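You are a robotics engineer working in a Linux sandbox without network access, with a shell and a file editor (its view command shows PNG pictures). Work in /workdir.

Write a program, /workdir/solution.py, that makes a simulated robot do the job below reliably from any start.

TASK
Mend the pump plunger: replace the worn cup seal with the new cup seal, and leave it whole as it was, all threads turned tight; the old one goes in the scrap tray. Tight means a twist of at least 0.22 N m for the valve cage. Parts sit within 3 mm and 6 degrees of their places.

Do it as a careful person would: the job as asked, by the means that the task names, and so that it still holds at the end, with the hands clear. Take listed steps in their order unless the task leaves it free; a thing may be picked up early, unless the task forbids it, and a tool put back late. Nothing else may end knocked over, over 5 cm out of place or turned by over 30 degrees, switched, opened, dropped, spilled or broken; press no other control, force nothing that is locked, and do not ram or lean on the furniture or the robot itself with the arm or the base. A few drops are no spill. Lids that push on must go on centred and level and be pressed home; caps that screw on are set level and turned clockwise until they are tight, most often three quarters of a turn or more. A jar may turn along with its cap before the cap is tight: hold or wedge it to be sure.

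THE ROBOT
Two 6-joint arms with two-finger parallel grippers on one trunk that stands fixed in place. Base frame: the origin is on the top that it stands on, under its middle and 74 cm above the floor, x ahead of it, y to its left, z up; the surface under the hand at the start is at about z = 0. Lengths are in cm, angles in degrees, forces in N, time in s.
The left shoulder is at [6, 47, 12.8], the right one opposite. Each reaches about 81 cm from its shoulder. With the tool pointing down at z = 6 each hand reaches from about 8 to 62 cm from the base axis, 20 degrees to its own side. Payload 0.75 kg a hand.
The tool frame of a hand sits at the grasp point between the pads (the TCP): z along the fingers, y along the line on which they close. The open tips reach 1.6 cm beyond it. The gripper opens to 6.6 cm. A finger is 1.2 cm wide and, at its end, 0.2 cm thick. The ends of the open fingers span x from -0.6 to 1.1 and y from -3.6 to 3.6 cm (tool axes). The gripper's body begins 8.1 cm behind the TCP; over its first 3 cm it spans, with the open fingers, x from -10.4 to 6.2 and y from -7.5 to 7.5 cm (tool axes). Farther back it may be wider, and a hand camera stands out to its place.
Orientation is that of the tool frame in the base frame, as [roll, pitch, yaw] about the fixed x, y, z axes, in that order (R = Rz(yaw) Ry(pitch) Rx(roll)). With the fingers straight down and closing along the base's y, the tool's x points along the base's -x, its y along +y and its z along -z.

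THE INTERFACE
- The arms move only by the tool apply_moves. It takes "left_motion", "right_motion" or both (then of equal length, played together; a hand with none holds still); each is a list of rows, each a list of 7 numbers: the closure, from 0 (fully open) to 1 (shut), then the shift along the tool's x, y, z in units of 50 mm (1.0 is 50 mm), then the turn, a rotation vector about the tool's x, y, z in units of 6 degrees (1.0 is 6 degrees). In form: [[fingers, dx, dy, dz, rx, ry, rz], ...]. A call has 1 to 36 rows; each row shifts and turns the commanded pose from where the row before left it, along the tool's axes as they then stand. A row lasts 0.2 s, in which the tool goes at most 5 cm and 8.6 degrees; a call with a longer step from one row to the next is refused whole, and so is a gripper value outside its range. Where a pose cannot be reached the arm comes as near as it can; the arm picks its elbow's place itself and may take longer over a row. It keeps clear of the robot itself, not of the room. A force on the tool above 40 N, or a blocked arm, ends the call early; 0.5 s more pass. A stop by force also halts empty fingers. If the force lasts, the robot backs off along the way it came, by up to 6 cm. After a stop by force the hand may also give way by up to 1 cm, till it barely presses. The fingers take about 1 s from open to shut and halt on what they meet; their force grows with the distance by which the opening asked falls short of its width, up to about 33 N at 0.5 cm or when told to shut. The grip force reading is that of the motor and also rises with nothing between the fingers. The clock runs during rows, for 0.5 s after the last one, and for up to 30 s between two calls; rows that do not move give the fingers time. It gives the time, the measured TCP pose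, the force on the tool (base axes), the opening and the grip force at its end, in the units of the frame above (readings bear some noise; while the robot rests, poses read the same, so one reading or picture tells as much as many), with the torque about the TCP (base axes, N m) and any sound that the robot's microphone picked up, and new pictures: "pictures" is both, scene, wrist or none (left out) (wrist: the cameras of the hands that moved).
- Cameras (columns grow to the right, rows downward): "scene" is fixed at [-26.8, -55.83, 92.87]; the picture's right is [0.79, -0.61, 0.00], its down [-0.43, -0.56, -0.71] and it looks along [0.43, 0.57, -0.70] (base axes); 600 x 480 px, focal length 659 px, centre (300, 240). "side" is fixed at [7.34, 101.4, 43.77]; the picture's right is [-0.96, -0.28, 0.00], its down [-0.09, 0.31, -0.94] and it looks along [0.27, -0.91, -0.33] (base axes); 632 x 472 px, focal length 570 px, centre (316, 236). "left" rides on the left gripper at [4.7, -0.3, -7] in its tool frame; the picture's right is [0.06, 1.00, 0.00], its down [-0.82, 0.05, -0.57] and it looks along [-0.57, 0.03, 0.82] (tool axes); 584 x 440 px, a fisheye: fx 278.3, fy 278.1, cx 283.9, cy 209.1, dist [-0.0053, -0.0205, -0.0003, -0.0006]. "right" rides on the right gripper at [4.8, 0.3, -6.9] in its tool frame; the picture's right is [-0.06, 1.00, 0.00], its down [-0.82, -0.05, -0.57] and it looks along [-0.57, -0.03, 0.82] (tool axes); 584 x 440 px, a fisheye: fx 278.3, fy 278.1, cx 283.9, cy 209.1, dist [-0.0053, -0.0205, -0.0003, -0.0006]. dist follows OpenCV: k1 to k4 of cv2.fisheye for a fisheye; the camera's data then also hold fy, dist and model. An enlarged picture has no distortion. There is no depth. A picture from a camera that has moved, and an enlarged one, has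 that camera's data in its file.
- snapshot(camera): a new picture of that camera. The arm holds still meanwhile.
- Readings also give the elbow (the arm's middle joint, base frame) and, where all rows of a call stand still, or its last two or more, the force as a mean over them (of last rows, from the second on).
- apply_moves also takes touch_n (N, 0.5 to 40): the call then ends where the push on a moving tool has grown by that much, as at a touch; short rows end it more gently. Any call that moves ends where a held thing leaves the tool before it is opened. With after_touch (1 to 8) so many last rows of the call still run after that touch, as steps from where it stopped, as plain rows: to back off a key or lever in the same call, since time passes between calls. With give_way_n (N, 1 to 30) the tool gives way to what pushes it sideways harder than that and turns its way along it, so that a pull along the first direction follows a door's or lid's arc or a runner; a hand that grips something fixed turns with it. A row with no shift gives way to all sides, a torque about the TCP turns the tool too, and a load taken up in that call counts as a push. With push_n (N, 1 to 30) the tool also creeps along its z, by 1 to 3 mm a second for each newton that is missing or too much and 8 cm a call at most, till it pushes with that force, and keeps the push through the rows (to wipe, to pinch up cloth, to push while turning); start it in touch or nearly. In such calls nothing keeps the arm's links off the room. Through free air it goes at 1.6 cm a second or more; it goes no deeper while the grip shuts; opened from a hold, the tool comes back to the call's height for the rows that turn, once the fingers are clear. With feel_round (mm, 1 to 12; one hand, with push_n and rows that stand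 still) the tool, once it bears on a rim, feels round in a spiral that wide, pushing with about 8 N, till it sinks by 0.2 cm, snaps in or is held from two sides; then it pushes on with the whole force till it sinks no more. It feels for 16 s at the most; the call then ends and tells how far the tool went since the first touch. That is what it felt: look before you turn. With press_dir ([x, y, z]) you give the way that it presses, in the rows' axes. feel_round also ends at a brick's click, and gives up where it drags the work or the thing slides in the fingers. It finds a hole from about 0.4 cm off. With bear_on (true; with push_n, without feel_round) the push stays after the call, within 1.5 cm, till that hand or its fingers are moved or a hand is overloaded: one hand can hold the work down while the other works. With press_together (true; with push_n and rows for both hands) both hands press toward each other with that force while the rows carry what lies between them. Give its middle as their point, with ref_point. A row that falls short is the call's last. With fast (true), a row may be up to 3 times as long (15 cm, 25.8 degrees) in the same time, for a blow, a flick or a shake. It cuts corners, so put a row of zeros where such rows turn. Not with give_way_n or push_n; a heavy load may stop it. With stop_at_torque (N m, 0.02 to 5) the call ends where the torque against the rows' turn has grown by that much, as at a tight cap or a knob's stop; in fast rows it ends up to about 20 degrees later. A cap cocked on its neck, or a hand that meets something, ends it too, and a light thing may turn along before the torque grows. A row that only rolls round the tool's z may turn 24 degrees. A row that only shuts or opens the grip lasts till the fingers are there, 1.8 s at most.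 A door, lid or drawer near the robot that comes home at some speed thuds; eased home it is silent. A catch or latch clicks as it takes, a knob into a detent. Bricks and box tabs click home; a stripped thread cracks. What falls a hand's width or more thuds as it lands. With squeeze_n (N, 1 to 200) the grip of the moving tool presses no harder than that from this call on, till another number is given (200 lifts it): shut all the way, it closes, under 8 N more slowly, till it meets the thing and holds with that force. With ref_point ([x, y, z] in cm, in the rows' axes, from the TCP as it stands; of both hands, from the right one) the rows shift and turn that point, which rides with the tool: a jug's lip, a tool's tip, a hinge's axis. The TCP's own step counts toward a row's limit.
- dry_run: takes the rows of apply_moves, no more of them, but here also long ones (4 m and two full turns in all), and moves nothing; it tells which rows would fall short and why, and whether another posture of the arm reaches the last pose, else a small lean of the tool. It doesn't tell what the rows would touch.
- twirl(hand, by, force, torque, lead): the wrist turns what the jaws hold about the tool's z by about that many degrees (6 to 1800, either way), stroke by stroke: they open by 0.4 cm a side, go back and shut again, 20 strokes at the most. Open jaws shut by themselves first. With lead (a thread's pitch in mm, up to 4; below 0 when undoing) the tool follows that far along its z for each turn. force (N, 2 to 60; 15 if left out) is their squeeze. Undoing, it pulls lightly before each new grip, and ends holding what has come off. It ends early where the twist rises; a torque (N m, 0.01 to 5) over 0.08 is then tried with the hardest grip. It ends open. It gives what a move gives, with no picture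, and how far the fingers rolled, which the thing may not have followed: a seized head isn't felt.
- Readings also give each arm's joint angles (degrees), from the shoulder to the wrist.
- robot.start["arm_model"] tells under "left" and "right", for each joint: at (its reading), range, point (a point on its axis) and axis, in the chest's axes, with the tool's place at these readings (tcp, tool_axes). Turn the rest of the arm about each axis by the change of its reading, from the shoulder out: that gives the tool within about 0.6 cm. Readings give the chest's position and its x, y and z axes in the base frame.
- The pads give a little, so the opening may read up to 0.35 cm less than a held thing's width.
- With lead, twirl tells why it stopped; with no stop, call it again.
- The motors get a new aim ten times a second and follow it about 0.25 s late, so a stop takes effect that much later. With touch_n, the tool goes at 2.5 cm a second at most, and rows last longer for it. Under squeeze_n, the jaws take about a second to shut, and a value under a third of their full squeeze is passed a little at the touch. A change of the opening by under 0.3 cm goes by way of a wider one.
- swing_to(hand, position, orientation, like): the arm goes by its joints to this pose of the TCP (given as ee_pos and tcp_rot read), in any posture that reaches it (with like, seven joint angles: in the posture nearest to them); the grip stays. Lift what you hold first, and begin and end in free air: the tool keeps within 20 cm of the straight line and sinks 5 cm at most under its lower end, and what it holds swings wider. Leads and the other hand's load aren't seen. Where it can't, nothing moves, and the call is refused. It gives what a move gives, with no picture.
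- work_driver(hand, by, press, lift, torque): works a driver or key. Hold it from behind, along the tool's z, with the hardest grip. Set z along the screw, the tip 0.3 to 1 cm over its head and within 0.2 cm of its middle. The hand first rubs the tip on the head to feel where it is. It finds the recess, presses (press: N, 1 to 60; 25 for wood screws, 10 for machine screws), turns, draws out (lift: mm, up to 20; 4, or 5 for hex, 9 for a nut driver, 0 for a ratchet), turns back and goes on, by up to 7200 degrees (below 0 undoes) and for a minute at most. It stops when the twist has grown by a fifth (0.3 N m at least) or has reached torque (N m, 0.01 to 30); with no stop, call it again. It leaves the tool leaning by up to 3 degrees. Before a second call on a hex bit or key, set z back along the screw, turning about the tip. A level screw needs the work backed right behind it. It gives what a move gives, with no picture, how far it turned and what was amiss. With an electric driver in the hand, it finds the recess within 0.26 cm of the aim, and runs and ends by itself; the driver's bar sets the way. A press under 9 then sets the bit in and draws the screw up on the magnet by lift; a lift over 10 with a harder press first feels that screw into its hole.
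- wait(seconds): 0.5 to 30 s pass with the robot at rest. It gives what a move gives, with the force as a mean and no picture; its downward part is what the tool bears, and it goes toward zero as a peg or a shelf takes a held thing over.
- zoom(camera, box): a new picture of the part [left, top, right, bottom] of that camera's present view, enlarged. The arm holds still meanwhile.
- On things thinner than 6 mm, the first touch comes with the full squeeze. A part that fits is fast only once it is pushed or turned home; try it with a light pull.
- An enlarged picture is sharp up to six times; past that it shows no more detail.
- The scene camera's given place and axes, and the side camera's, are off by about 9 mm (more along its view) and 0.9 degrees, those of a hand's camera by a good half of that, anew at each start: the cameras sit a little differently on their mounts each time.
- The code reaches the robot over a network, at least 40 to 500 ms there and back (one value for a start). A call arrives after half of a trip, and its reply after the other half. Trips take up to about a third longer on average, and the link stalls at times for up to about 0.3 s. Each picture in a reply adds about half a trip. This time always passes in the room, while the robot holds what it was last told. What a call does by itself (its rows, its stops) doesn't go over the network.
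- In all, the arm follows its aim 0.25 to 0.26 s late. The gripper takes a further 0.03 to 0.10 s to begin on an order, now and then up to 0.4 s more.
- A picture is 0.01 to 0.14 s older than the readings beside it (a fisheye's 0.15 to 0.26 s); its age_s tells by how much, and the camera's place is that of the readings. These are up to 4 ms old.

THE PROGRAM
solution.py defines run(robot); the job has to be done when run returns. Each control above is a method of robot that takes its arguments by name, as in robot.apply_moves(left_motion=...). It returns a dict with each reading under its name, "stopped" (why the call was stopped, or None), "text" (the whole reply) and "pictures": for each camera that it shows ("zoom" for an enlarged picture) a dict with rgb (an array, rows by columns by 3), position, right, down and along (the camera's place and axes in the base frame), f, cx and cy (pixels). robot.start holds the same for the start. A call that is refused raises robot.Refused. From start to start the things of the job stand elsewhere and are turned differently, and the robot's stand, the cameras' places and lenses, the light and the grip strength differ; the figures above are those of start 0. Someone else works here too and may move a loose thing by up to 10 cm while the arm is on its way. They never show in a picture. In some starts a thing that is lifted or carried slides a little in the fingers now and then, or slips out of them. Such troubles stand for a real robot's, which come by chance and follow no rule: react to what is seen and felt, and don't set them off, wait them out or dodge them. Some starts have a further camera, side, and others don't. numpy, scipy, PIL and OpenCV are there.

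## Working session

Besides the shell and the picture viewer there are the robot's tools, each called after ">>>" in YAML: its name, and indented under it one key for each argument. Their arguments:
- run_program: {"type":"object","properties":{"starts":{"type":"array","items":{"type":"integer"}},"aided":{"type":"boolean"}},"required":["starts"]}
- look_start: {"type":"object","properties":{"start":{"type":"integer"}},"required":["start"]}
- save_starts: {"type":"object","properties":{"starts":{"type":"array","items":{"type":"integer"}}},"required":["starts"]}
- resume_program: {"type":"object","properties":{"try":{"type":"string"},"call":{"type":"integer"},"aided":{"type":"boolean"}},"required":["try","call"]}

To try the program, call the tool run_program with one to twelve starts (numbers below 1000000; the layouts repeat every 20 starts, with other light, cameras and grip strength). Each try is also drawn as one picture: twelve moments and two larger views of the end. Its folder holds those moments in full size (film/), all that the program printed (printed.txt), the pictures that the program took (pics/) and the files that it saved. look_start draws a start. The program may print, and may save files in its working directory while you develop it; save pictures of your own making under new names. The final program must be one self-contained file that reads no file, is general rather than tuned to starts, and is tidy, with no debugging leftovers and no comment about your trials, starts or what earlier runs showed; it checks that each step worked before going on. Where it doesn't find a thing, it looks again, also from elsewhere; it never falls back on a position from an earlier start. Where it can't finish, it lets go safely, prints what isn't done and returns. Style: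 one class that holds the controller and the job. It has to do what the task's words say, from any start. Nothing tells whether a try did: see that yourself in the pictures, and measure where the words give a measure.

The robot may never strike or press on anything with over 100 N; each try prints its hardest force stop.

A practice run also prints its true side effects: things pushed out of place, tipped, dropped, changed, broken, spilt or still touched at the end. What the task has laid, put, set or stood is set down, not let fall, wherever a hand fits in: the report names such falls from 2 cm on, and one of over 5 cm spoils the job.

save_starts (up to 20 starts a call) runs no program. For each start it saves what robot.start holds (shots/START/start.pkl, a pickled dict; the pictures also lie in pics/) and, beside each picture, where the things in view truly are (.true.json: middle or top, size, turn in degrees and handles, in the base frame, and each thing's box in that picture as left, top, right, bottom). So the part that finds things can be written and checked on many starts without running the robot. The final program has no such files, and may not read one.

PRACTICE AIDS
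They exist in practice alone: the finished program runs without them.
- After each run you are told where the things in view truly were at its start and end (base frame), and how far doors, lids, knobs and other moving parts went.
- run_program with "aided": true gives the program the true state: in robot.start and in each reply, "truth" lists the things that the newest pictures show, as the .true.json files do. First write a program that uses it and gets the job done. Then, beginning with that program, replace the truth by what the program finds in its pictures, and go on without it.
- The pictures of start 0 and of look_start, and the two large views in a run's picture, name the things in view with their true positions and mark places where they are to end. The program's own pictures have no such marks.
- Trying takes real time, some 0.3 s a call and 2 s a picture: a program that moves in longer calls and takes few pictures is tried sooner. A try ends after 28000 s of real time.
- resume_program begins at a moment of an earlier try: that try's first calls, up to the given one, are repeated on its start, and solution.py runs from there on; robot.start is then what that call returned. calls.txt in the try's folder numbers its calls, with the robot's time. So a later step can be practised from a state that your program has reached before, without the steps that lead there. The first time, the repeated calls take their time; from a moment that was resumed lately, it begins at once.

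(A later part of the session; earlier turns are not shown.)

```bash
cd /workdir; cat src/f_handle.py src/g_job.py
```

```text
    # ---- choosing poses ----

    def at_ease(self, hand, pose):
        """Whether the arm takes this pose, and one a little above it, well within its joints' ranges."""
        low, high = self.arms[hand]["range"].T
        low = np.maximum(low, np.radians([-180, -180, 26, -100, 15, -180]))
        for goal in (pose, self.nudged(pose, 3.5 * self.UP)):
            angles = self.inverse(hand, goal)
            if np.abs(self.gap(goal, self.forward(hand, angles)[0])).max() > .02 or min(*(angles - low), *(high - angles)) < .12:
                return False
        return True

    def choose(self, options, but=None):
        """Of hands with poses, the first that is at ease with room to spare, or else the one with the most room."""
        posts, best, most = self.obstacles(but), None, .3
        for hand, pose in options:
            room = self.clearance(pose, posts[np.argsort(np.linalg.norm(posts[:, :2] - pose[:2, 3], axis=1))[:700]])
            if room > most and self.at_ease(hand, pose):
                best, most = (hand, pose), room + .2
                if room > 1.3:
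                    break
        if best is None:
            raise RuntimeError("there is no room for a hand")
        return best

    def grasps(self, hands, name):
        """Hands with poses from which to grip a loose part, the most wanted first.

        A part that is not upright is taken with a lean, so that the opposite lean rights it."""
        pose, part = self.place[name], self.PARTS[name]
        axis, upright = pose[:3, 2], pose[2, 2] > .7
        if abs(axis[2]) > .7:
            jaws = (self.circle(1, 0, 12)[1::2] if name == self.CAGE else self.circle(1, 0, 24)) @ pose[:3, :3].T
            down = -axis * np.sign(axis[2])
        else:
            jaws = np.outer([1, -1], np.cross(self.UP, axis)) / np.hypot(*axis[:2])
            down = np.cross(jaws[0], axis)
        floor = self.hull(name, pose)[:, 2].min()
        for lean in (0, 15, -15, 30, -30) if upright else (-35, -45, 45, 55, 35):
            for hand in hands:
                for jaw in jaws[np.argsort(-jaws @ self.downward(hand, pose[:3, 3])[:3, 1])]:
                    axes = np.column_stack([np.cross(jaw, down), jaw, down]) @ self.turn([0, -np.radians(lean), 0])
                    if lean == 0:
                        tool = self.pose(self.carry(pose, (part["tips"] + self.TIP) * self.UP), axes)
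                        yield hand, tool @ self.pose([-self.PAD * (name != self.CAGE), 0, 0])
                    elif axis[2] < -.7 or axes[:, 2] @ axis < 0:
                        tool = self.pose(self.carry(pose, part["waist"] * self.UP), axes) @ self.pose([-self.PAD, 0, .7 - self.TIP])
                        yield hand, self.nudged(tool, max(floor + .35 - self.carry(tool, self.finger_points())[:, 2].min(), 0) * self.UP)

    def footing(self, hand):
        """The frame, in the tool's, on which the held part is to rest: its foot if that can be turned down, else its side."""
        name, hold = self.held[hand]
        (radius, height), axis = self.size(name), hold[:3, 2]
        if axis[2] < -.42:
            return hold
        up = (axis * axis[2] - self.UP) / np.hypot(*axis[:2])
        return self.pose(self.carry(hold, height / 2 * self.UP) - radius * up, np.column_stack([axis, np.cross(up, axis), up]))

    def resting(self, hand, position, twist=0.0):
        """The tool's pose in which the held part rests at a position."""
        tool = np.linalg.inv(self.footing(hand))
        jaw, wanted = tool[:3, 1], self.downward(hand, position, twist)[:3, 1]
        return self.pose(position, self.turn(np.arctan2(np.cross(jaw, wanted)[2], jaw @ wanted) * self.UP)) @ tool

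    def settings(self, hand, spots):
        """The hand with poses that set the held part down on one of these spots."""
        return ((hand, self.resting(hand, spot, twist)) for spot in spots for twist in sorted(range(-150, 151, 15), key=abs))

    # ---- handling ----

    def sink(self, hand, goal, step=1.3):
        """Lowers the tool straight to a pose in short steps; False if something holds it up."""
        drop = (self.tool(hand) - goal)[2, 3]
        for left in np.linspace(drop, 0, int(max(drop, 0) / step) + 2)[1:]:
            stop = self.nudged(goal, left * self.UP)
            if not self.go(hand, stop, pace=.5) or (self.tool(hand) - stop)[2, 3] > .55:
                return False
        return True

    def rise(self, hand, pose, height):
        """Lifts the tool straight above a pose until it and its load are clear of this height."""
        lowest = self.carry(pose, self.hull(*self.held[hand]) if hand in self.held else self.finger_points())[:, 2].min()
        return self.go(hand, self.nudged(pose, max(height + 1.5 - lowest, .5) * self.UP), pace=.6 if hand in self.held else 1.5)

    def shut(self, hand, name):
        """Shuts the fingers on a part; whether they found its width."""
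        self.set_fingers(hand, self.SHUT)
        self.state = self.robot.wait(seconds=.5)
        return self.PARTS[name]["width"] - .35 < self.state[hand + "_opening"] < 2 * self.size(name)[0] + .3

    def lift(self, hand, name, grasp):
        """Takes up the gripped part, which the jaws have centred between them."""
        pose = self.place.pop(name)
        self.held[hand] = name, np.linalg.inv(self.tool(hand)) @ pose
        self.held[hand][1][1, 3] = 0
        self.rise(hand, grasp, self.STEM_TOP if self.on_stem(pose) else self.hull(name, pose)[:, 2].min())

    def release(self, hand):
        """Opens the fingers, notes where the part was left and gives its name."""
        name, hold = self.held.pop(hand)
        self.place[name] = self.tool(hand) @ hold
        self.set_fingers(hand, self.SPAN)
        return name

    def top(self, name):
        """The height to clear above a part, and above the stem if it sits there."""
        return max(self.hull(name, self.place[name])[:, 2].max(), self.STEM_TOP * self.on_stem(self.place[name]))

    def grip_at(self, hand, name, grasp):
        """Goes down round a part, grips it and lifts it; False if the fingers did not find it."""
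        if self.sink(hand, self.nudged(grasp, .5 * self.UP), 2):
            self.settle(hand, grasp, along=.15)
            if self.shut(hand, name):
                self.lift(hand, name, grasp)
                return True
            self.set_fingers(hand, self.SPAN)
        self.rise(hand, grasp, self.top(name))
        return False

    def pick_loose(self, name, hands):
        hand, grasp = self.choose(self.grasps(hands, name), name)
        self.use(hand)
        above = (self.top(name) + 1.5 + self.TIP - grasp[2, 3]) * self.UP
        self.travel(hand, self.nudged(grasp, above))
        self.sink(hand, self.nudged(grasp, above), 2.5)
        if not self.check_part(hand, name, self.place[name]):
            return False
        grasp = min((pose for _, pose in self.grasps([hand], name)), key=lambda pose: np.linalg.norm(self.gap(pose, grasp)[3:]))
        self.settle(hand, self.nudged(grasp, above - .7 * self.UP), .35, 1)
        return self.grip_at(hand, name, grasp)

    def pick_off_stem(self, name):
        if not self.look_down_stem(name):
            return False
        hand, height = self.working, (self.place[name] - self.plate)[2, 3]
        if name == self.CAGE:
            return self.unscrew(hand)
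        self.place[name] = self.nudged(self.plate, (self.seat[name] if height < self.seat[name] + .9 else height) * self.UP)
        middle = self.carry(self.place[name], (self.PARTS[name]["tips"] + self.TIP) * self.UP)
        return self.grip_at(hand, name, self.downward(hand, middle) @ self.pose([-self.PAD, 0, 0]))

    def leave(self, hand, pose):
        """Eases the push, lets go of the part, draws the hand off it and looks that it stayed."""
        self.send(hand, [self.read(hand)] * 2)
        name = self.release(hand)
        stayed = self.check_part(hand, name, self.place[name])
        self.rise(hand, pose, self.top(name))
        if not stayed:
            self.find(name)

    def set_down(self, hand, spots):
        """Sets the held part down on the first of these spots that has room."""
        _, goal = self.choose(self.settings(hand, spots))
        if not self.travel(hand, self.nudged(goal, 2 * self.UP)):
            return
        self.sink(hand, self.nudged(goal, 1.5 * self.UP), 2.5)
        spot = (goal @ self.footing(hand))[:3, 3]
        if not self.check_hold(hand):
            return
        goal = self.resting(hand, spot, self.twist(hand, self.pose(spot, goal[:3, :3])))
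        self.sink(hand, self.nudged(goal, .4 * self.UP))
        for depth in (.3, .8, 1.3):
            if not self.go(hand, self.nudged(goal, -depth * self.UP), pace=.4) or (self.tool(hand) - goal)[2, 3] > .2 - depth:
                break
        self.leave(hand, goal)

    def scrap(self, hand):
        """Lays the held part in the tray, after a fresh look for it."""
        self.hover(hand, self.tray[:3, 3] + 17 * self.UP)
        if self.holds(hand):
            if not self.spot_tray(self.look(hand), .5):
                self.search(lambda _: self.spot_tray(self.look(hand), .55), [hand], "scrap tray")
            self.set_down(hand, [self.tray[:3, 3] + self.TRAY_FLOOR * self.UP])

    def wiggle(self, hand):
        """Feels round in a small spiral, keeping up the push that the tool has."""
        aim, turns = self.aim[hand], np.linspace(0, 3, 25)
        return self.send(hand, [self.nudged(aim, .2 * turn * np.array([np.cos(2 * np.pi * turn), np.sin(2 * np.pi * turn), 0]))
                                for turn in turns] + [aim])

    def slide_on(self, hand):
        """Slides the held part down the stem as far as it goes."""
        name, foot = self.held[hand][0], self.plate[:3, 3]
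        seat = self.seat[name] + (self.THREAD - .1 if name == self.CAGE else .15)
        if not (self.travel(hand, self.resting(hand, foot + (self.STEM_TOP + 1.5) * self.UP)) and self.check_hold(hand)):
            return
        goal = self.resting(hand, foot + seat * self.UP)
        self.settle(hand, self.resting(hand, foot + (self.STEM_TOP + .3) * self.UP), .07, .3)
        if not self.sink(hand, goal) and self.holds(hand):
            self.wiggle(hand)
            self.sink(hand, goal)
        if self.holds(hand) and (self.tool(hand) - goal)[2, 3] > 1:
            self.rise(hand, goal, self.STEM_TOP)
        elif self.holds(hand):
            self.leave(hand, goal)

    # ---- the cage's thread ----

    def take_hex(self, hand, about):
        """Grips the cage on the stem by the flats that need a twist within 30 degrees of this one."""
        cage = self.place[self.CAGE]
        top = self.plate[:3, 3] + (self.CAGE_TOP + np.clip(self.cage_rise(), 0, self.THREAD)) * self.UP
        twist = (self.twist(hand, cage) - about + 30) % 60 + about - 30
        self.roll(hand, twist - self.twist(hand, self.tool(hand)))
        grasp = self.downward(hand, top, twist)
        if (self.tool(hand) - grasp)[2, 3] > 1 and not self.sink(hand, self.nudged(grasp, .5 * self.UP), 2):
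            return False
        self.settle(hand, grasp, .15, .25)
        return self.shut(hand, self.CAGE)

    def cage_rise(self):
        return (self.place[self.CAGE] - self.plate)[2, 3] - self.seat[self.CAGE]

    def stroke(self, hand, end, press=0.0, **options):
        """Turns the gripped cage along its thread until the wrist has this twist; False if it stopped before."""
        start = self.twist(hand, self.tool(hand))
        whole = self.roll(hand, end - start, (end - start) / 360 * self.PITCH - press, **options)
        turned = self.twist(hand, self.tool(hand)) - start
        self.place[self.CAGE] = self.nudged(self.place[self.CAGE], turned / 360 * self.PITCH * self.UP, np.radians(turned) * self.UP)
        return whole

    def comes_free(self, hand):
        """Pulls lightly; whether the gripped thing came along."""
        before, aim = self.tool(hand), self.aim[hand]
        self.go(hand, self.nudged(before, .8 * self.UP), pace=.4)
        free = (self.tool(hand) - before)[2, 3] > .2
        if not free:
            self.send(hand, [aim, aim])
        return free

    def unscrew(self, hand):
        """Turns the cage off its thread and lifts it; False if it did not come."""
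        for _ in range(8):
            if not self.take_hex(hand, -130):
                break
            self.stroke(hand, 150)
            if self.cage_rise() > self.THREAD - .15 and self.comes_free(hand):
                top = np.r_[self.plate[:2, 3], self.tool(hand)[2, 3]]
                self.place[self.CAGE][2, 3] = top[2] - self.size(self.CAGE)[1]
                self.lift(hand, self.CAGE, self.downward(hand, top, 150))
                return True
            self.set_fingers(hand, 4.6)
        self.quit_cage(hand)
        return False

    def quit_cage(self, hand):
        self.set_fingers(hand, self.SPAN)
        self.rise(hand, self.tool(hand), self.CAGE_TOP + self.THREAD)

    def pull_tight(self, hand):
        """Leans on the stopped cage by small turns until the wrist feels it tight."""
        for _ in range(8):
            self.stroke(hand, self.twist(hand, self.tool(hand)) - 2)
            self.state = self.robot.wait(seconds=.6)
            if abs(self.state[hand + "_moment"][2]) > self.TIGHT:
                return True
        return False

    def screw_on(self):
        """Turns the cage down its thread; whether it ends tight and seated."""
        if not self.look_down_stem(self.CAGE):
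            return False
        hand, tight = self.working, False
        for _ in range(9):
            if not self.take_hex(hand, 130):
                break
            tight = not self.stroke(hand, -140, .1, pace=12, stop_at_torque=.3) and self.pull_tight(hand)
            if tight:
                break
            self.set_fingers(hand, 4.6)
        self.quit_cage(hand)
        return self.look_down_stem(self.CAGE) and tight and self.cage_rise() < .3

    # ---- the job ----

    def arrived(self, name, target):
        pose = self.place[name]
        if target == "tray":
            return self.in_tray(name)
        if target == "table":
            return pose[2, 2] > .95 and np.linalg.norm((pose - self.plate)[:2, 3]) > 9
        return self.on_stem(pose) and (pose - self.plate)[2, 3] < self.seat[name] + self.THREAD * (name == self.CAGE) + .6

    def move(self, name, target):
        """Brings a part to the table, the tray or the stem, by way of the table if it has to change hands or grip."""
        self.doing = f"moving the {name} to the {target}"
        for _ in range(20):
            hand = self.working
            taker = self.nearest((self.tray if target == "tray" else self.plate)[:3, 3])
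            if hand not in self.held:
                if self.arrived(name, target):
                    return
                if not (self.pick_off_stem(name) if self.on_stem(self.place[name]) else self.pick_loose(name, [taker, self.other(taker)])):
                    self.find(name)
            elif not self.check_hold(hand):
                self.find(self.release(hand))
            elif hand == taker and target == "tray":
                self.scrap(hand)
            elif hand == taker and target == "stem" and self.held[hand][1][2, 2] < -np.cos(np.radians(10)):
                self.slide_on(hand)
            else:
                self.set_down(hand, self.free_spots(hand, taker)[:300:15])
        raise RuntimeError("too many attempts failed")

    def mend(self):
        self.survey()
        above = [name for name, seat in self.seat.items() if seat > self.seat["worn seal"]]
        for name in above[::-1]:
            self.move(name, "table")
        self.seat["new seal"] = self.seat["worn seal"]
        self.move("worn seal", "tray")
        for name in ["new seal"] + above:
            self.move(name, "stem")
        for _ in range(2):
            self.doing = "tightening the valve cage"
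            if self.screw_on():
                return
            self.move(self.CAGE, "table")
            self.move(self.CAGE, "stem")
        if not self.screw_on():
            raise RuntimeError("the valve cage does not screw down tight")

    def stand_down(self):
        """Sets down whatever is held and takes the hands clear."""
        for hand in self.HANDS:
            try:
                if self.holds(hand):
                    self.set_down(hand, self.free_spots(hand)[:300:15])
                self.set_fingers(hand, self.SPAN)
                self.withdraw(hand)
            except (RuntimeError, self.robot.Refused) as trouble:
                print(f"The {hand} hand could not be cleared: {trouble}.")

    def run(self):
        try:
            self.mend()
            print("The plunger is whole and tight with its new seal; the worn one lies in the scrap tray.")
        except (RuntimeError, self.robot.Refused) as trouble:
            print(f"The plunger is not mended. Stopped while {self.doing}: {trouble}.")
        self.stand_down()
```

```bash
cd /workdir; cat src/dev.py src/full.py src/drop.py src/collect.py; cat tools/off.py tools/lg.sh; for f in /tmp/b4.py /tmp/b5.py /tmp/b6.py /tmp/b7.py; do echo "## $f"; cat $f; done
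```

```text
import pickle, time, sys, traceback
np.set_printoptions(precision=2, suppress=True, linewidth=220)
TRUE = {'valve cage': 'valve cage', 'pressure ring': 'pressure ring', 'sound seal': 'cup seal', 'new seal': 'cup seal', 'spacer': 'seal spacer', 'worn seal': 'worn cup seal'}
STATE = ('aim', 'grip', 'error', 'mount', 'wood', 'sightings', 'skyline', 'plate', 'tray', 'seat', 'place', 'held', 'working', 'doing', 'arms')


class Spy:
    def __init__(s, robot, dev):
        s.r = robot; s.d = dev; s.start = robot.start; s.Refused = robot.Refused; s.n = 0; s.truth = robot.start.get('truth')
    def __getattr__(s, name):
        f = getattr(s.r, name)
        def call(**k):
            r = f(**k); s.n += 1
            if 'truth' in r and r.get('pictures'): s.truth = r['truth']
            s.d.calls.append((s.n, name, k, {a: b for a, b in r.items() if a != 'pictures'}, dict(s.d.aim)))
            if name in ('apply_moves', 'twirl', 'swing_to'):
                h = k.get('hand') or ('left' if 'left_motion' in k else 'right')
                old = s.d.state; s.d.state = r; T = s.d.tool(h); e = s.d.gap(s.d.aim[h], s.d.read(h)); s.d.state = old
                s.d.log('.', h[0], 'n%d' % len(k.get(h + '_motion', [])), 't%.0f' % r['time'], T[:3, 3], 'tilt', np.degrees(T[:2, 2]).round(1), 'lag', e[:3], 'F', r[h + '_wrist_force'], 'Mz', r[h + '_moment'][2], 'op', r[h + '_opening'], r[h + '_grip_force'], 'j6', r[h + '_joint angles'][6], ('STOP ' + r['stopped'][:70]) if r['stopped'] else '',
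                        *['TEXT ' + l[:90] for l in r['text'].split('\n') if l and not l.startswith(('left', 'right', 'time', 'chest', 'stop'))])
            return r
        return call


class Dev(PlungerRepair):
    def __init__(s, robot):
        s.out = open('log.txt', 'w'); s.calls = []; s.views = []; s.states = []; s.spy = Spy(robot, s); s.shares = []; s.depth = 0
        super().__init__(s.spy)
        s.S = np.array([t for t in s.spy.truth if t['name'] == 'valve cage'][0]['centre']) * [1, 1, 0] if s.spy.truth else None
    def log(s, *a):
        print(' '.join(' '.join(['#%d' % s.spy.n, '>' * s.depth] + [str(x) for x in a]).replace('[ ', '[').split()), file=s.out, flush=True)
    def view(s, hand, picture):
        v = super().view(hand, picture); v['n'] = s.spy.n
        s.views.append(dict({k: x for k, x in v.items() if k not in ('image', 'rgb', 'tones', 'material')}, truth=s.spy.truth, by=[f.name for f in traceback.extract_stack()[-9:-1]]))
        return v
    def fit(s, *a, **k):
        r = super().fit(*a, **k); s.shares.append(r[2]); return r
    def best(s):
        t = 'share %.2f/%d' % (max(s.shares, default=0), len(s.shares)); s.shares = []; return t
    def record(s, hand, view, angles, pose, information):
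        g = s.gap(pose, s.plate if angles is not None else np.eye(4))
        super().record(hand, view, angles, pose, information)
        e = s.error[hand]
        s.log('SIGHT', 'plate' if angles is not None else 'fingers', hand, 'innov', g[:3], np.degrees(g[3:]), s.best(), '| q', np.degrees(e[:6]), 'cam', e[8:11], np.degrees(e[11:14]), 'plate', s.plate[:3, 3] if s.plate is not None else '')
    def fit_part(s, view, name, *a, **k):
        s.shares = []; p = super().fit_part(view, name, *a, **k)
        ts = [t for t in s.spy.truth or [] if t['name'] == TRUE[name]]
        tr = ['| true %s tilt %d' % (s.carry(s.plate, t['centre'] - s.S), t['tilt']) for t in ts]
        if p is None: s.log('FIT', name, 'NONE', s.best(), *tr); return p
        c = s.carry(p, s.UP * s.size(name)[1] / 2); h = np.linalg.inv(view['tool']) @ p
        if ts:
            t = min(ts, key=lambda t: np.linalg.norm(s.carry(s.plate, t['centre'] - s.S) - c)); e = c - s.carry(s.plate, t['centre'] - s.S)
            tr = ['| err', e, 'true tilt', t['tilt'], 'BAD' * bool(np.abs(e).max() > .7)]
        s.log('FIT', name, p[:3, 3], 'tilt %.0f' % np.degrees(np.arccos(min(p[2, 2], 1))), 'in tool', h[:3, 3], np.degrees(h[:2, 2]).round(), s.best(), *tr)
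        return p
    def save(s):
        pickle.dump(dict(calls=s.calls, views=s.views, start=s.spy.start, error=s.error, plate=s.plate, wood=s.wood, states=s.states), open('log.pkl', 'wb'))
    def restore(s, run, n):
        L = pickle.load(open('/workdir/runs/%s/log.pkl' % run, 'rb'))
        s.__dict__.update(pickle.loads([x for x in L['states'] if x[0] <= n][-1][2]))
        s.aim = [c for c in L['calls'] if c[0] == n][0][4]; s.spy.start = L['start']; s.spy.n = n
        s.state = [c[3] for c in L['calls'] if c[0] <= n and 'left_ee_pos' in c[3]][-1]
        if s.state['stopped']: s.aim[s.working] = s.read(s.working)
        if L['start'].get('truth'): s.S = np.array([t for t in L['start']['truth'] if t['name'] == 'valve cage'][0]['centre']) * [1, 1, 0]


def traced(name):
    def method(s, *a, **k):
        short = lambda x: x[:3, 3] if getattr(x, 'shape', 0) == (4, 4) else x if isinstance(x, (str, int, float, bool, np.bool_)) else [short(y) for y in x] if isinstance(x, tuple) else ''
        s.states.append((s.spy.n, name, pickle.dumps({k: getattr(s, k) for k in STATE})))
        s.log(name.upper(), *map(short, a)); s.depth += 1
        try: r = getattr(PlungerRepair, name)(s, *a, **k)
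        finally: s.depth -= 1
        if r is not None and r is not True and r is not np.True_: s.log('=', name, short(r))
        if name == 'spot_tray' and r: s.log('TRAY', s.tray[:3, 3], [s.carry(s.plate, t['top'] - s.S) for t in s.spy.truth or [] if t['name'] == 'scrap'])
        if name == 'pull_tight': s.log('TORQUE', s.state[s.working + '_moment'])
        return r
    setattr(Dev, name, method)


for name in 'move survey calibrate_hand search find spot_part spot_tray spot_plate look_down_stem pick_loose pick_off_stem grip_at leave set_down scrap wiggle slide_on unscrew screw_on pull_tight stand_down release choose'.split():
    traced(name)


def run(robot):
    d = Dev(robot)
    try:
        experiment(d)
    except Exception:
        d.log(traceback.format_exc()); print(traceback.format_exc()[-700:])
    finally:
        d.save()


def experiment(s):
    s.run()


def experiment(s):
    """Practice of the recovery: the fingers are opened once for each part somewhere on its way."""
    rng = np.random.default_rng(int(abs(s.state['left_ee_pos'][0]) * 1000) + SEED)
    done = {}
    plain = s.go

    def go(hand, *goals, **k):
        names = [f.name for f in traceback.extract_stack()]
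        if names[-2] == 'travel' and s.holds(hand) and len(goals) > 3 and 'stand_down' not in names:
            name = s.held[hand][0]
            key = name, s.doing
            if key not in done:
                done[key] = rng.random() < CHANCE.get(name, .3)
                if done[key]:
                    n = int(rng.integers(2, len(goals) - 1))
                    plain(hand, *goals[:n], **k)
                    s.log('DROP', name, (s.tool(hand) @ s.held[hand][1])[:3, 3], 'from axis', (s.tool(hand) - s.plate)[:2, 3])
                    s.set_fingers(hand, s.SPAN); s.set_fingers(hand, s.SHUT)
                    return False
        return plain(hand, *goals, **k)
    s.go = go
    s.run()


SEED = 0
CHANCE = {'valve cage': .7}


def experiment(s):
    """Data for the recovery: parts are let go on their way, and pictured where they land."""
    rng = np.random.default_rng(int(abs(s.state['left_ee_pos'][0]) * 1000))
    s.survey()
    s.seat['new seal'] = 3.8
    plain = s.go
    s.dropping = False

    def go(hand, *goals, **k):
        if s.dropping and len(goals) > 2:
            s.dropping = False
            n = int(rng.integers(1, max(len(goals) - 2, 2)))
            plain(hand, *goals[:n], **k)
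            s.log('DROP', s.held[hand][0], (s.tool(hand) @ s.held[hand][1] - s.plate)[:3, 3])
            name, hold = s.held.pop(hand); s.place[name] = s.tool(hand) @ hold
            s.grip[hand] = 0.0
            return plain(hand, *goals[n:n + 2], **k)
        return plain(hand, *goals, **k)
    s.go = go

    def true(name):
        ts = [t for t in s.spy.truth if t['name'] == TRUE[name]]
        others = [s.carry(s.place[o], s.UP * .7) for o in s.place if o != name and TRUE[o] == TRUE[name]]
        ts = [t for t in ts if not any(np.linalg.norm(s.carry(s.plate, t['centre'] - s.S) - o) < 1.7 for o in others)]
        return (s.carry(s.plate, ts[0]['centre'] - s.S), ts[0]['tilt']) if ts else (None, None)

    for name in ['valve cage', 'pressure ring', 'sound seal', 'spacer', 'worn seal', 'new seal']:
        for attempt in range(3):
            try:
                near = s.nearest(s.plate[:3, 3])
                stem = s.on_stem(s.place[name])
                if not (s.pick_off_stem(name) if stem else s.pick_loose(name, [near, s.other(near)])):
                    s.find(name); continue
            except RuntimeError as e:
                s.log('ERR', e); break
            hand = s.working
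            if not stem:
                s.travel(hand, s.resting(hand, s.plate[:3, 3] + 13.5 * s.UP))
            spots = s.free_spots(hand)[:300:15]
            s.dropping = True
            s.travel(hand, s.resting(hand, spots[rng.integers(len(spots))] + 4 * s.UP))
            last = s.place.pop(name)
            s.hover(hand, np.r_[last[:2, 3], 22] - 6 * s.outward(hand, last[:3, 3]))
            s.state = s.robot.wait(seconds=2)
            s.robot.snapshot(camera='scene'); c, tilt = true(name)
            s.look(hand)
            if c is None: c, tilt = true(name)
            s.views[-1]['case'] = name, c, tilt, 'wide'
            s.log('LANDED', name, None if c is None else c - s.plate[:3, 3], tilt)
            if c is None or c[2] < -1: break
            s.place[name] = s.pose(c - s.UP * s.size(name)[1] / 2)
            radius, height = s.size(name)
            for k in range(1 if tilt < 3 and c[2] < height / 2 + .3 else 3):
                if k:
                    s.hover(hand, np.r_[c[:2], 24 if k == 1 else 19] + rng.normal(0, 3, 3) * [1, 1, 0], rng.uniform(-120, 120))
                    s.look(hand); s.views[-1]['case'] = name, c, tilt, 'wide'
                s.look_at(hand, c + s.circle(1.5 + max(radius, height * .7), 0, 8), 6); s.views[-1]['case'] = name, c, tilt, 'zoom'
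            if tilt > 8: break
        if name in s.place and s.on_stem(s.place[name]) and name != 'worn seal':
            s.move(name, 'table')
import pickle, sys, numpy as np, importlib.util, glob
np.set_printoptions(precision=2, suppress=True, linewidth=220)
def cls():
    src=''.join(open(f).read() for f in sorted(glob.glob('/workdir/src/[a-h]_*.py'))); ns={}
    open('/tmp/_cls.py','w').write(src)
    exec(compile(src,'/tmp/_cls.py','exec'),ns); return ns['PlungerRepair']
class R:
    def __init__(s,start): s.start=start
    class Refused(Exception): pass
def load(run):
    L=pickle.load(open(glob.glob('/workdir/runs/%s/log.pkl'%run)[0],'rb')); s=cls()(R(L['start'])); s.error=L['error']; s.plate=L['plate']; return s,L
KEYS=('rgb','position','right','down','along','f','fy','cx','cy','dist','model')
PAL=np.array([(200,170,120),(255,200,0),(128,128,128),(0,0,255),(120,50,10),(255,0,0),(0,160,0),(0,0,0)],np.uint8)
def review(s,v):
    h=v.get('camera',v.get('hand')); s.state=dict(s.state); s.state[h+'_opening']=v['opening']
    return s.view(h,{k:v[k] for k in KEYS if k in v})
def draw(s,v,outline,pose,im=None,col=(0,255,0)):
    import cv2
    im=v['rgb'].copy() if im is None else im
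    for p in s.project(v,s.carry(pose,outline(pose)[:,:3])): cv2.circle(im,(int(p[0]*8),int(p[1]*8)),16,col,-1,cv2.LINE_AA,3)
    return im
def load2(run):
    import cv2
    s,L=load(run); s.wood=L['wood']
    fs=[f for f in sorted(glob.glob('/workdir/runs/%s/pics/*.png'%run)) if '/000_' not in f and 'scene' not in f and 'side' not in f]
    assert len(fs)==len(L['views']),(run,len(fs),len(L['views']))
    for v,f in zip(L['views'],fs): v['file']=f
    t=L['start'].get('truth'); s.S=np.array([x for x in t if x['name']=='valve cage'][0]['centre'])*[1,1,0] if t else None
    return s,L
def see(s,v):
    import cv2
    return review(s,dict(v,rgb=cv2.imread(v['file'])[...,::-1].copy()))
def state(s,L,n):
    s.__dict__.update(pickle.loads([x for x in L['states'] if x[0]<=n][-1][2]))
def sheet(ims,path,cols=6,w=260,h=240):
    import cv2
    o=np.zeros(((len(ims)+cols-1)//cols*h,cols*w,3),np.uint8)
    for i,(im,t) in enumerate(ims):
        k=min(w/im.shape[1],h/im.shape[0]); im=cv2.resize(im,(int(im.shape[1]*k),int(im.shape[0]*k)),interpolation=cv2.INTER_AREA)
        for j,l in enumerate(t.split('\n')): cv2.putText(im,l,(3,14+14*j),0,.42,(0,0,0),3); cv2.putText(im,l,(3,14+14*j),0,.42,(255,255,255),1)
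        o[i//cols*h:i//cols*h+im.shape[0], i%cols*w:i%cols*w+im.shape[1]]=im
    cv2.imwrite(path,o[...,::-1])
TRUE = {'valve cage': 'valve cage', 'pressure ring': 'pressure ring', 'sound seal': 'cup seal', 'new seal': 'cup seal', 'spacer': 'seal spacer', 'worn seal': 'worn cup seal'}
#!/bin/sh
# usage: lg.sh RUN [from to]
awk -F'[# ]' -v a=${2:-0} -v b=${3:-99999} '/^#/{n=$2} n>=a && n<=b' /workdir/runs/$1/log.txt
## /tmp/b4.py
# general search on every zoom of a fallen part; stores all hypotheses
import sys,time; sys.path.insert(0,'/workdir/tools')
from off import *
from multiprocessing import Pool
def job(run):
    s,L=load2(run); res=[]; rng=np.random.default_rng(1)
    for v in L['views']:
        if 'case' in v and v['case'][3]=='zoom':
            name,c,tilt,_=v['case']; w=see(s,v); t=time.time()
            if np.hypot(*(c-s.plate[:3,3])[:2])<1: continue
            px=s.project(w,c+s.circle(2.5,0,8))
            if not s.framed(w,px).all() or s.behind_fingers(w,c+s.circle(2.,0,8)).mean()>.2: continue
            s.fit_part(w,name,s.resting_poses(w,name,c+rng.normal(0,.7,3)*[1,1,0]),s.stiffness([1,1,.4],6),span=2.2)
            res.append((run,v['n'],name,c,tilt,s.tried,time.time()-t,w['pose'][:3,3]))
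    return res
if __name__=='__main__':
    import cv2; cv2.setNumThreads(1)
    res=sum(Pool(2).map(job,[r.split('/')[-1] for r in sorted(glob.glob('/workdir/runs/012_*'))],1),[])
    pickle.dump(res,open('/tmp/b4.pkl','wb')); print(len(res),np.mean([r[6] for r in res]),len(res[0][5]))
## /tmp/b5.py
import pickle,numpy as np
np.set_printoptions(precision=2,suppress=True,linewidth=200)
H={'valve cage':7.1,'spacer':2.6,'pressure ring':2}
res=pickle.load(open('/tmp/b4.pkl','rb')); n=0
for run,k,name,c,tilt,tried,t,eye in res:
    def ok(x):
        p=x[0]; tl=np.degrees(np.arccos(np.clip(p[2,2],-1,1))); e=p[:3,3]+p[:3,2]*H.get(name,1.4)/2-c
        d=abs(tl-tilt) if 'ring' not in name else min(abs(tl-tilt),abs(180-tl-tilt))
        return d<12 and np.linalg.norm(e)<1.3
    def f(x): return 'tilt %3d sh %.2f col %.2f n%d'%(np.degrees(np.arccos(np.clip(x[0][2,2],-1,1))),x[1],x[2],x[3])+(' shade %s'%np.array(x[4]) if 'seal' in name else '')
    key=lambda x:x[1]
    good=[x for x in tried if ok(x)]; bad=[x for x in tried if not ok(x)]
    g=max(good,key=key) if good else None; b=max(bad,key=key)
    if g is None or key(g)<key(b)+.02 or g[1]<.7:
        n+=1; print(run[9:],k,name[:8],tilt,'d%.0f'%np.linalg.norm(eye-c),'| G',f(g) if g else None,'| B',f(b))
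print(n,len(res))
## /tmp/b6.py
import sys; sys.path.insert(0,'/workdir/tools')
from off import *
from functools import partial
res={(r[0][9:],r[1]):r for r in pickle.load(open('/tmp/b4.pkl','rb'))}; ims=[]
for a in sys.argv[1:]:
    r,k=a.split(':'); run,k,name,c,tilt,tried,t,eye=res[r,int(k)]
    s,L=load2(run); w=see(s,[v for v in L['views'] if v['n']==k][0])
    x=max([x for x in tried if abs(np.degrees(np.arccos(np.clip(x[0][2,2],-1,1)))-tilt)<12],key=lambda x:x[1]*x[2])
    im=draw(s,w,partial(s.part_outline,w,name),x[0]); px=s.project(w,s.hull(name,x[0])); lo=np.maximum(px.min(0)-30,0).astype(int); hi=(px.max(0)+30).astype(int)
    ims.append((np.ascontiguousarray(im[lo[1]:hi[1],lo[0]:hi[0]]),a+' %.2f'%x[1]))
sheet(ims,'/tmp/a.png',4,400,380)
## /tmp/b7.py
import sys; sys.path.insert(0,'/workdir/tools')
from off import *
from functools import partial
from scipy.optimize import least_squares
res={(r[0][9:],r[1]):r for r in pickle.load(open('/tmp/b4.pkl','rb'))}; ims=[]
def spacer(q): return dict(section=[(1.15,.16),(q[0],0),(q[1],0),(q[1],q[2]),(2.3,q[2]),(2.3,2.6),(1.155,2.6)],edges=[1,2,3,4,5,6])
def cage(q): return dict(section=[(q[0],0),(1.9,0),(1.9,q[1]),(q[0],q[1]),(q[0],q[2]),(1.9,q[2]),(1.9,q[3]),(1.45,q[3]),(1.45,7.1),(.6,7.1),(.6,q[2]),(q[0]-.02,q[2])],edges=[0,1,2,5,6,9])
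def ring(q): return dict(section=[(1.15,.16),(q[0],0),(1.9,0),(1.9,2),(q[0],2),(1.15,1.84)],edges=[1,2,3,4])
for a in sys.argv[1:]:
    r,k=a.split(':'); run,k,name,c,tilt,tried,t,eye=res[r,int(k)]
    s,L=load2(run); w0=see(s,[v for v in L['views'] if v['n']==k][0])
    mk,q={'spacer':(spacer,[1.3,1.9,1.4]),'valve cage':(cage,[1.1,1.5,4.5,4.95]),'pressure ring':(ring,[1.3])}[name]
    s.PARTS[name].update(mk(q))
    gs=[g for g in s.resting_poses(w0,name,c) if abs(np.degrees(np.arccos(np.clip(g[2,2],-1,1)))-tilt)<8]
    gs=gs+[s.pose(c)@s.pose(axes=s.turn([0,0,.2]))@s.pose(-c)@g for g in gs]
    w=s.toned(w0,gs[0]); ol=partial(s.part_outline,w,name)
    fits=[s.fit(w,ol,g2,s.stiffness([1,1,.4],[5,5,15]),(10,7,4,3,2)) for g in gs for g2 in (g,s.align(w,ol,g,.7))]
    p=max(fits,key=lambda f:f[2]*s.colour_share(w,name,f[0]))[0]
    for it in range(5):
        sec=np.array(s.PARTS[name]['section']); E=s.PARTS[name]['edges']; cnt=[int(30*r) for r,h in sec[E]]
        def pts(q): return np.vstack([s.circle(r,h,n) for (r,h),n in zip(np.array(mk(q)['section'])[E],cnt)])
        P=pts(q); m=s.in_sight(w,name,p,P); ed=np.hstack([P,np.cross(s.UP,P),0*P])[m]
        px,nm=s.edge_normals(w,p,ed); off,st=s.find_edges(w['image'],px,nm,ed[:,6:],4); tg=(px*nm).sum(1)+off
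        f=lambda x:np.r_[((s.project(w,s.carry(s.nudged(p,x[:3],x[3:6]),pts(x[6:])[m]))*nm).sum(1)-tg)*(st>2),(x[6:]-q)*3]
        x=least_squares(f,np.r_[np.zeros(6),q],loss='cauchy',f_scale=.7).x; p=s.nudged(p,x[:3],x[3:6]); q=x[6:]; s.PARTS[name].update(mk(q))
    p,_,sh=s.fit(w,ol,p,s.stiffness(1,10),(3,2))
    print(a,name,tilt,q,'share %.2f'%sh,'tilt %.0f'%np.degrees(np.arccos(np.clip(p[2,2],-1,1))),s.carry(p,s.UP*s.size(name)[1]/2)-c)
    im=draw(s,w0,partial(s.part_outline,w0,name),p); px=s.project(w0,s.hull(name,p)); lo=np.maximum(px.min(0)-30,0).astype(int); hi=(px.max(0)+30).astype(int)
    ims.append((np.ascontiguousarray(im[lo[1]:hi[1],lo[0]:hi[0]]),a+' %.2f'%sh))
sheet(ims,'/tmp/a.png',6,280,260)
```

```bash
cd /workdir; diff /tmp/src_v1/d_parts.py src/d_parts.py | grep '^<' ; diff /tmp/src_v1/c_see.py src/c_see.py; ls runs; ls runs/012* | head
```

```text
<     def part_outline(self, view, name):
<         """A function that gives the edges of a part that show in this view at a pose."""
<         part = self.PARTS[name]
<         section = np.array(part["section"])
<         solid = cv2.fillPoly(np.zeros((400, 150), np.uint8), [np.round(section * 50 + [0, 10]).astype(np.int32)], 1)
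<         solid = cv2.erode(solid, np.ones((3, 3)))
<         # Rubber shows no inner edges worth the name, so a seal is known by its silhouette alone.
<         steps = np.arange(-5 if "seal" in name else .1, 5, .1)[:, None]
<         rings = np.vstack([self.circle(radius, height, int(18 * radius)) for radius, height in section[part["edges"]]])
< 
<         def outline(pose):
<             eye = self.carry(np.linalg.inv(pose), view["pose"][:3, 3])
<             edges = [np.hstack([rings, np.cross(self.UP, rings), np.zeros_like(rings)])]
<             if name == self.CAGE and pose[2, 2] > .7:
<                 edges.append(self.polygon(self.circle(self.HEX, self.size(name)[1], 6), 8))
<             for low, high in zip(section, section[1:]):
<                 if min(low[0], high[0]) > 1.8 and high[1] > low[1] + .5 and np.hypot(*eye[:2]) > 3 * low[0]:
<                     for side in (1, -1):
<                         angle = np.arctan2(eye[1], eye[0]) + side * np.arccos(low[0] / np.hypot(*eye[:2]))
<                         ends = [[radius * np.cos(angle), radius * np.sin(angle), height] for radius, height in (low, high)]
<                         edges.append(self.polygon(ends, 3, closed=False))
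<             edges = np.vstack(edges)
<             rays = eye - edges[:, :3]
<             passed = edges[:, None, :3] + (rays / np.linalg.norm(rays, axis=1)[:, None])[:, None] * steps
<             rows = np.clip(passed[..., 2] * 50 + 10.5, 0, 399).astype(int)
<             columns = np.minimum(np.hypot(passed[..., 0], passed[..., 1]) * 50 + .5, 149).astype(int)
<             edges = edges[~solid[rows, columns].any(1)]
<             points = self.carry(pose, edges[:, :3])
<             foot = self.plate[:3, 3]
<             behind_stem = self.hidden(points - foot, view["pose"][:3, 3] - foot, [(1.03, self.SEATS[0], self.STEM_TOP - .3)])
<             return edges[~behind_stem & ~self.behind_fingers(view, points)]
<         return outline
<     def fit_part(self, view, name, guesses, stiffness, enough=2.0):
<         outline, view = self.part_outline(view, name), self.toned(view, guesses[0])
<         colour, best, least = self.coloured(view, self.PARTS[name]["colour"]), None, .55
<             pose, _, share = self.fit(view, outline, self.align(view, outline, guess, 1.0), stiffness, (7, 4, 3, 2))
<             corners = np.clip(self.project(view, self.hull(name, pose)), -999, 1999).astype(np.int32)
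<             inside = cv2.fillConvexPoly(np.zeros_like(colour), cv2.convexHull(corners), 1)
<             if share > least and (inside & colour).sum() > .08 * inside.sum():
<         """The ways in which a part seen in the direction of this point may lie on the table."""
<         eye = view["pose"][:3, 3]
<         attitudes = [(0, yaw) for yaw in ((0, 20, 40) if name == self.CAGE else (0,))]
<         attitudes += [(90, yaw) for yaw in range(0, 180, 20)]
<         if name != "pressure ring":
<             attitudes += [(180, 0)] + [(90, yaw) for yaw in range(180, 360, 20)]
<         poses = []
<         for tilt, yaw in attitudes:
<             axes = Rotation.from_euler("yz", [tilt, yaw], degrees=True).as_matrix()
<             level = radius if tilt == 90 else height / 2
<             centre = eye + (middle - eye) * (eye[2] - level) / (eye[2] - middle[2])
<             poses.append(self.pose(centre - axes[:, 2] * height / 2, axes))
214,226d213
<     def align(self, view, outline, pose, span):
<         """The pose shifted across the view, by up to span cm, to where the most of its outline meets edges."""
<         edges = outline(pose)
<         if len(edges) < 12:
<             return pose
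<         step = max(span * self.scale(view, pose) / 14, 1.2)
<         shifts = np.mgrid[-14:15, -14:15].reshape(2, -1).T * span / 14 @ view["pose"][:3, :2].T
<         tried = self.project(view, self.carry(pose, edges[:, :3])[:, None] + shifts)
<         image, across = cv2.GaussianBlur(view["image"], (0, 0), step / 2), self.edge_normals(view, pose, edges)[1][:, None] * step
<         fading = self.sample(image, tried - across) - self.sample(image, tried + across)
<         strength = np.where(edges[:, 6:].any(1)[:, None], (fading * edges[:, None, 6:]).sum(2), np.linalg.norm(fading, axis=2))
<         return self.nudged(pose, shifts[np.tanh(strength / 14).sum(0).argmax()])
< 
002_start0
003_start0
004_start14
004_start15
004_start7
004_start9
005_start0
005_start13
006_start0
006_start13
007_start0
007_start1
007_start13
007_start2
007_start3
007_start4
007_start6
007_start8
008_start13
009_start0
009_start8
010_start0
010_start1
010_start13
010_start15
010_start17
010_start18
010_start2
010_start3
010_start4
010_start5
010_start6
010_start7
011_start29
011_start30
011_start31
011_start32
011_start34
011_start36
011_start39
012_start0
012_start1
012_start10
012_start11
012_start2
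012_start3
012_start4
012_start5
012_start8
012_start9
runs/012_start0:
calls.txt
film
film.png
log.pkl
log.txt
pics
printed.txt
solution.py
```

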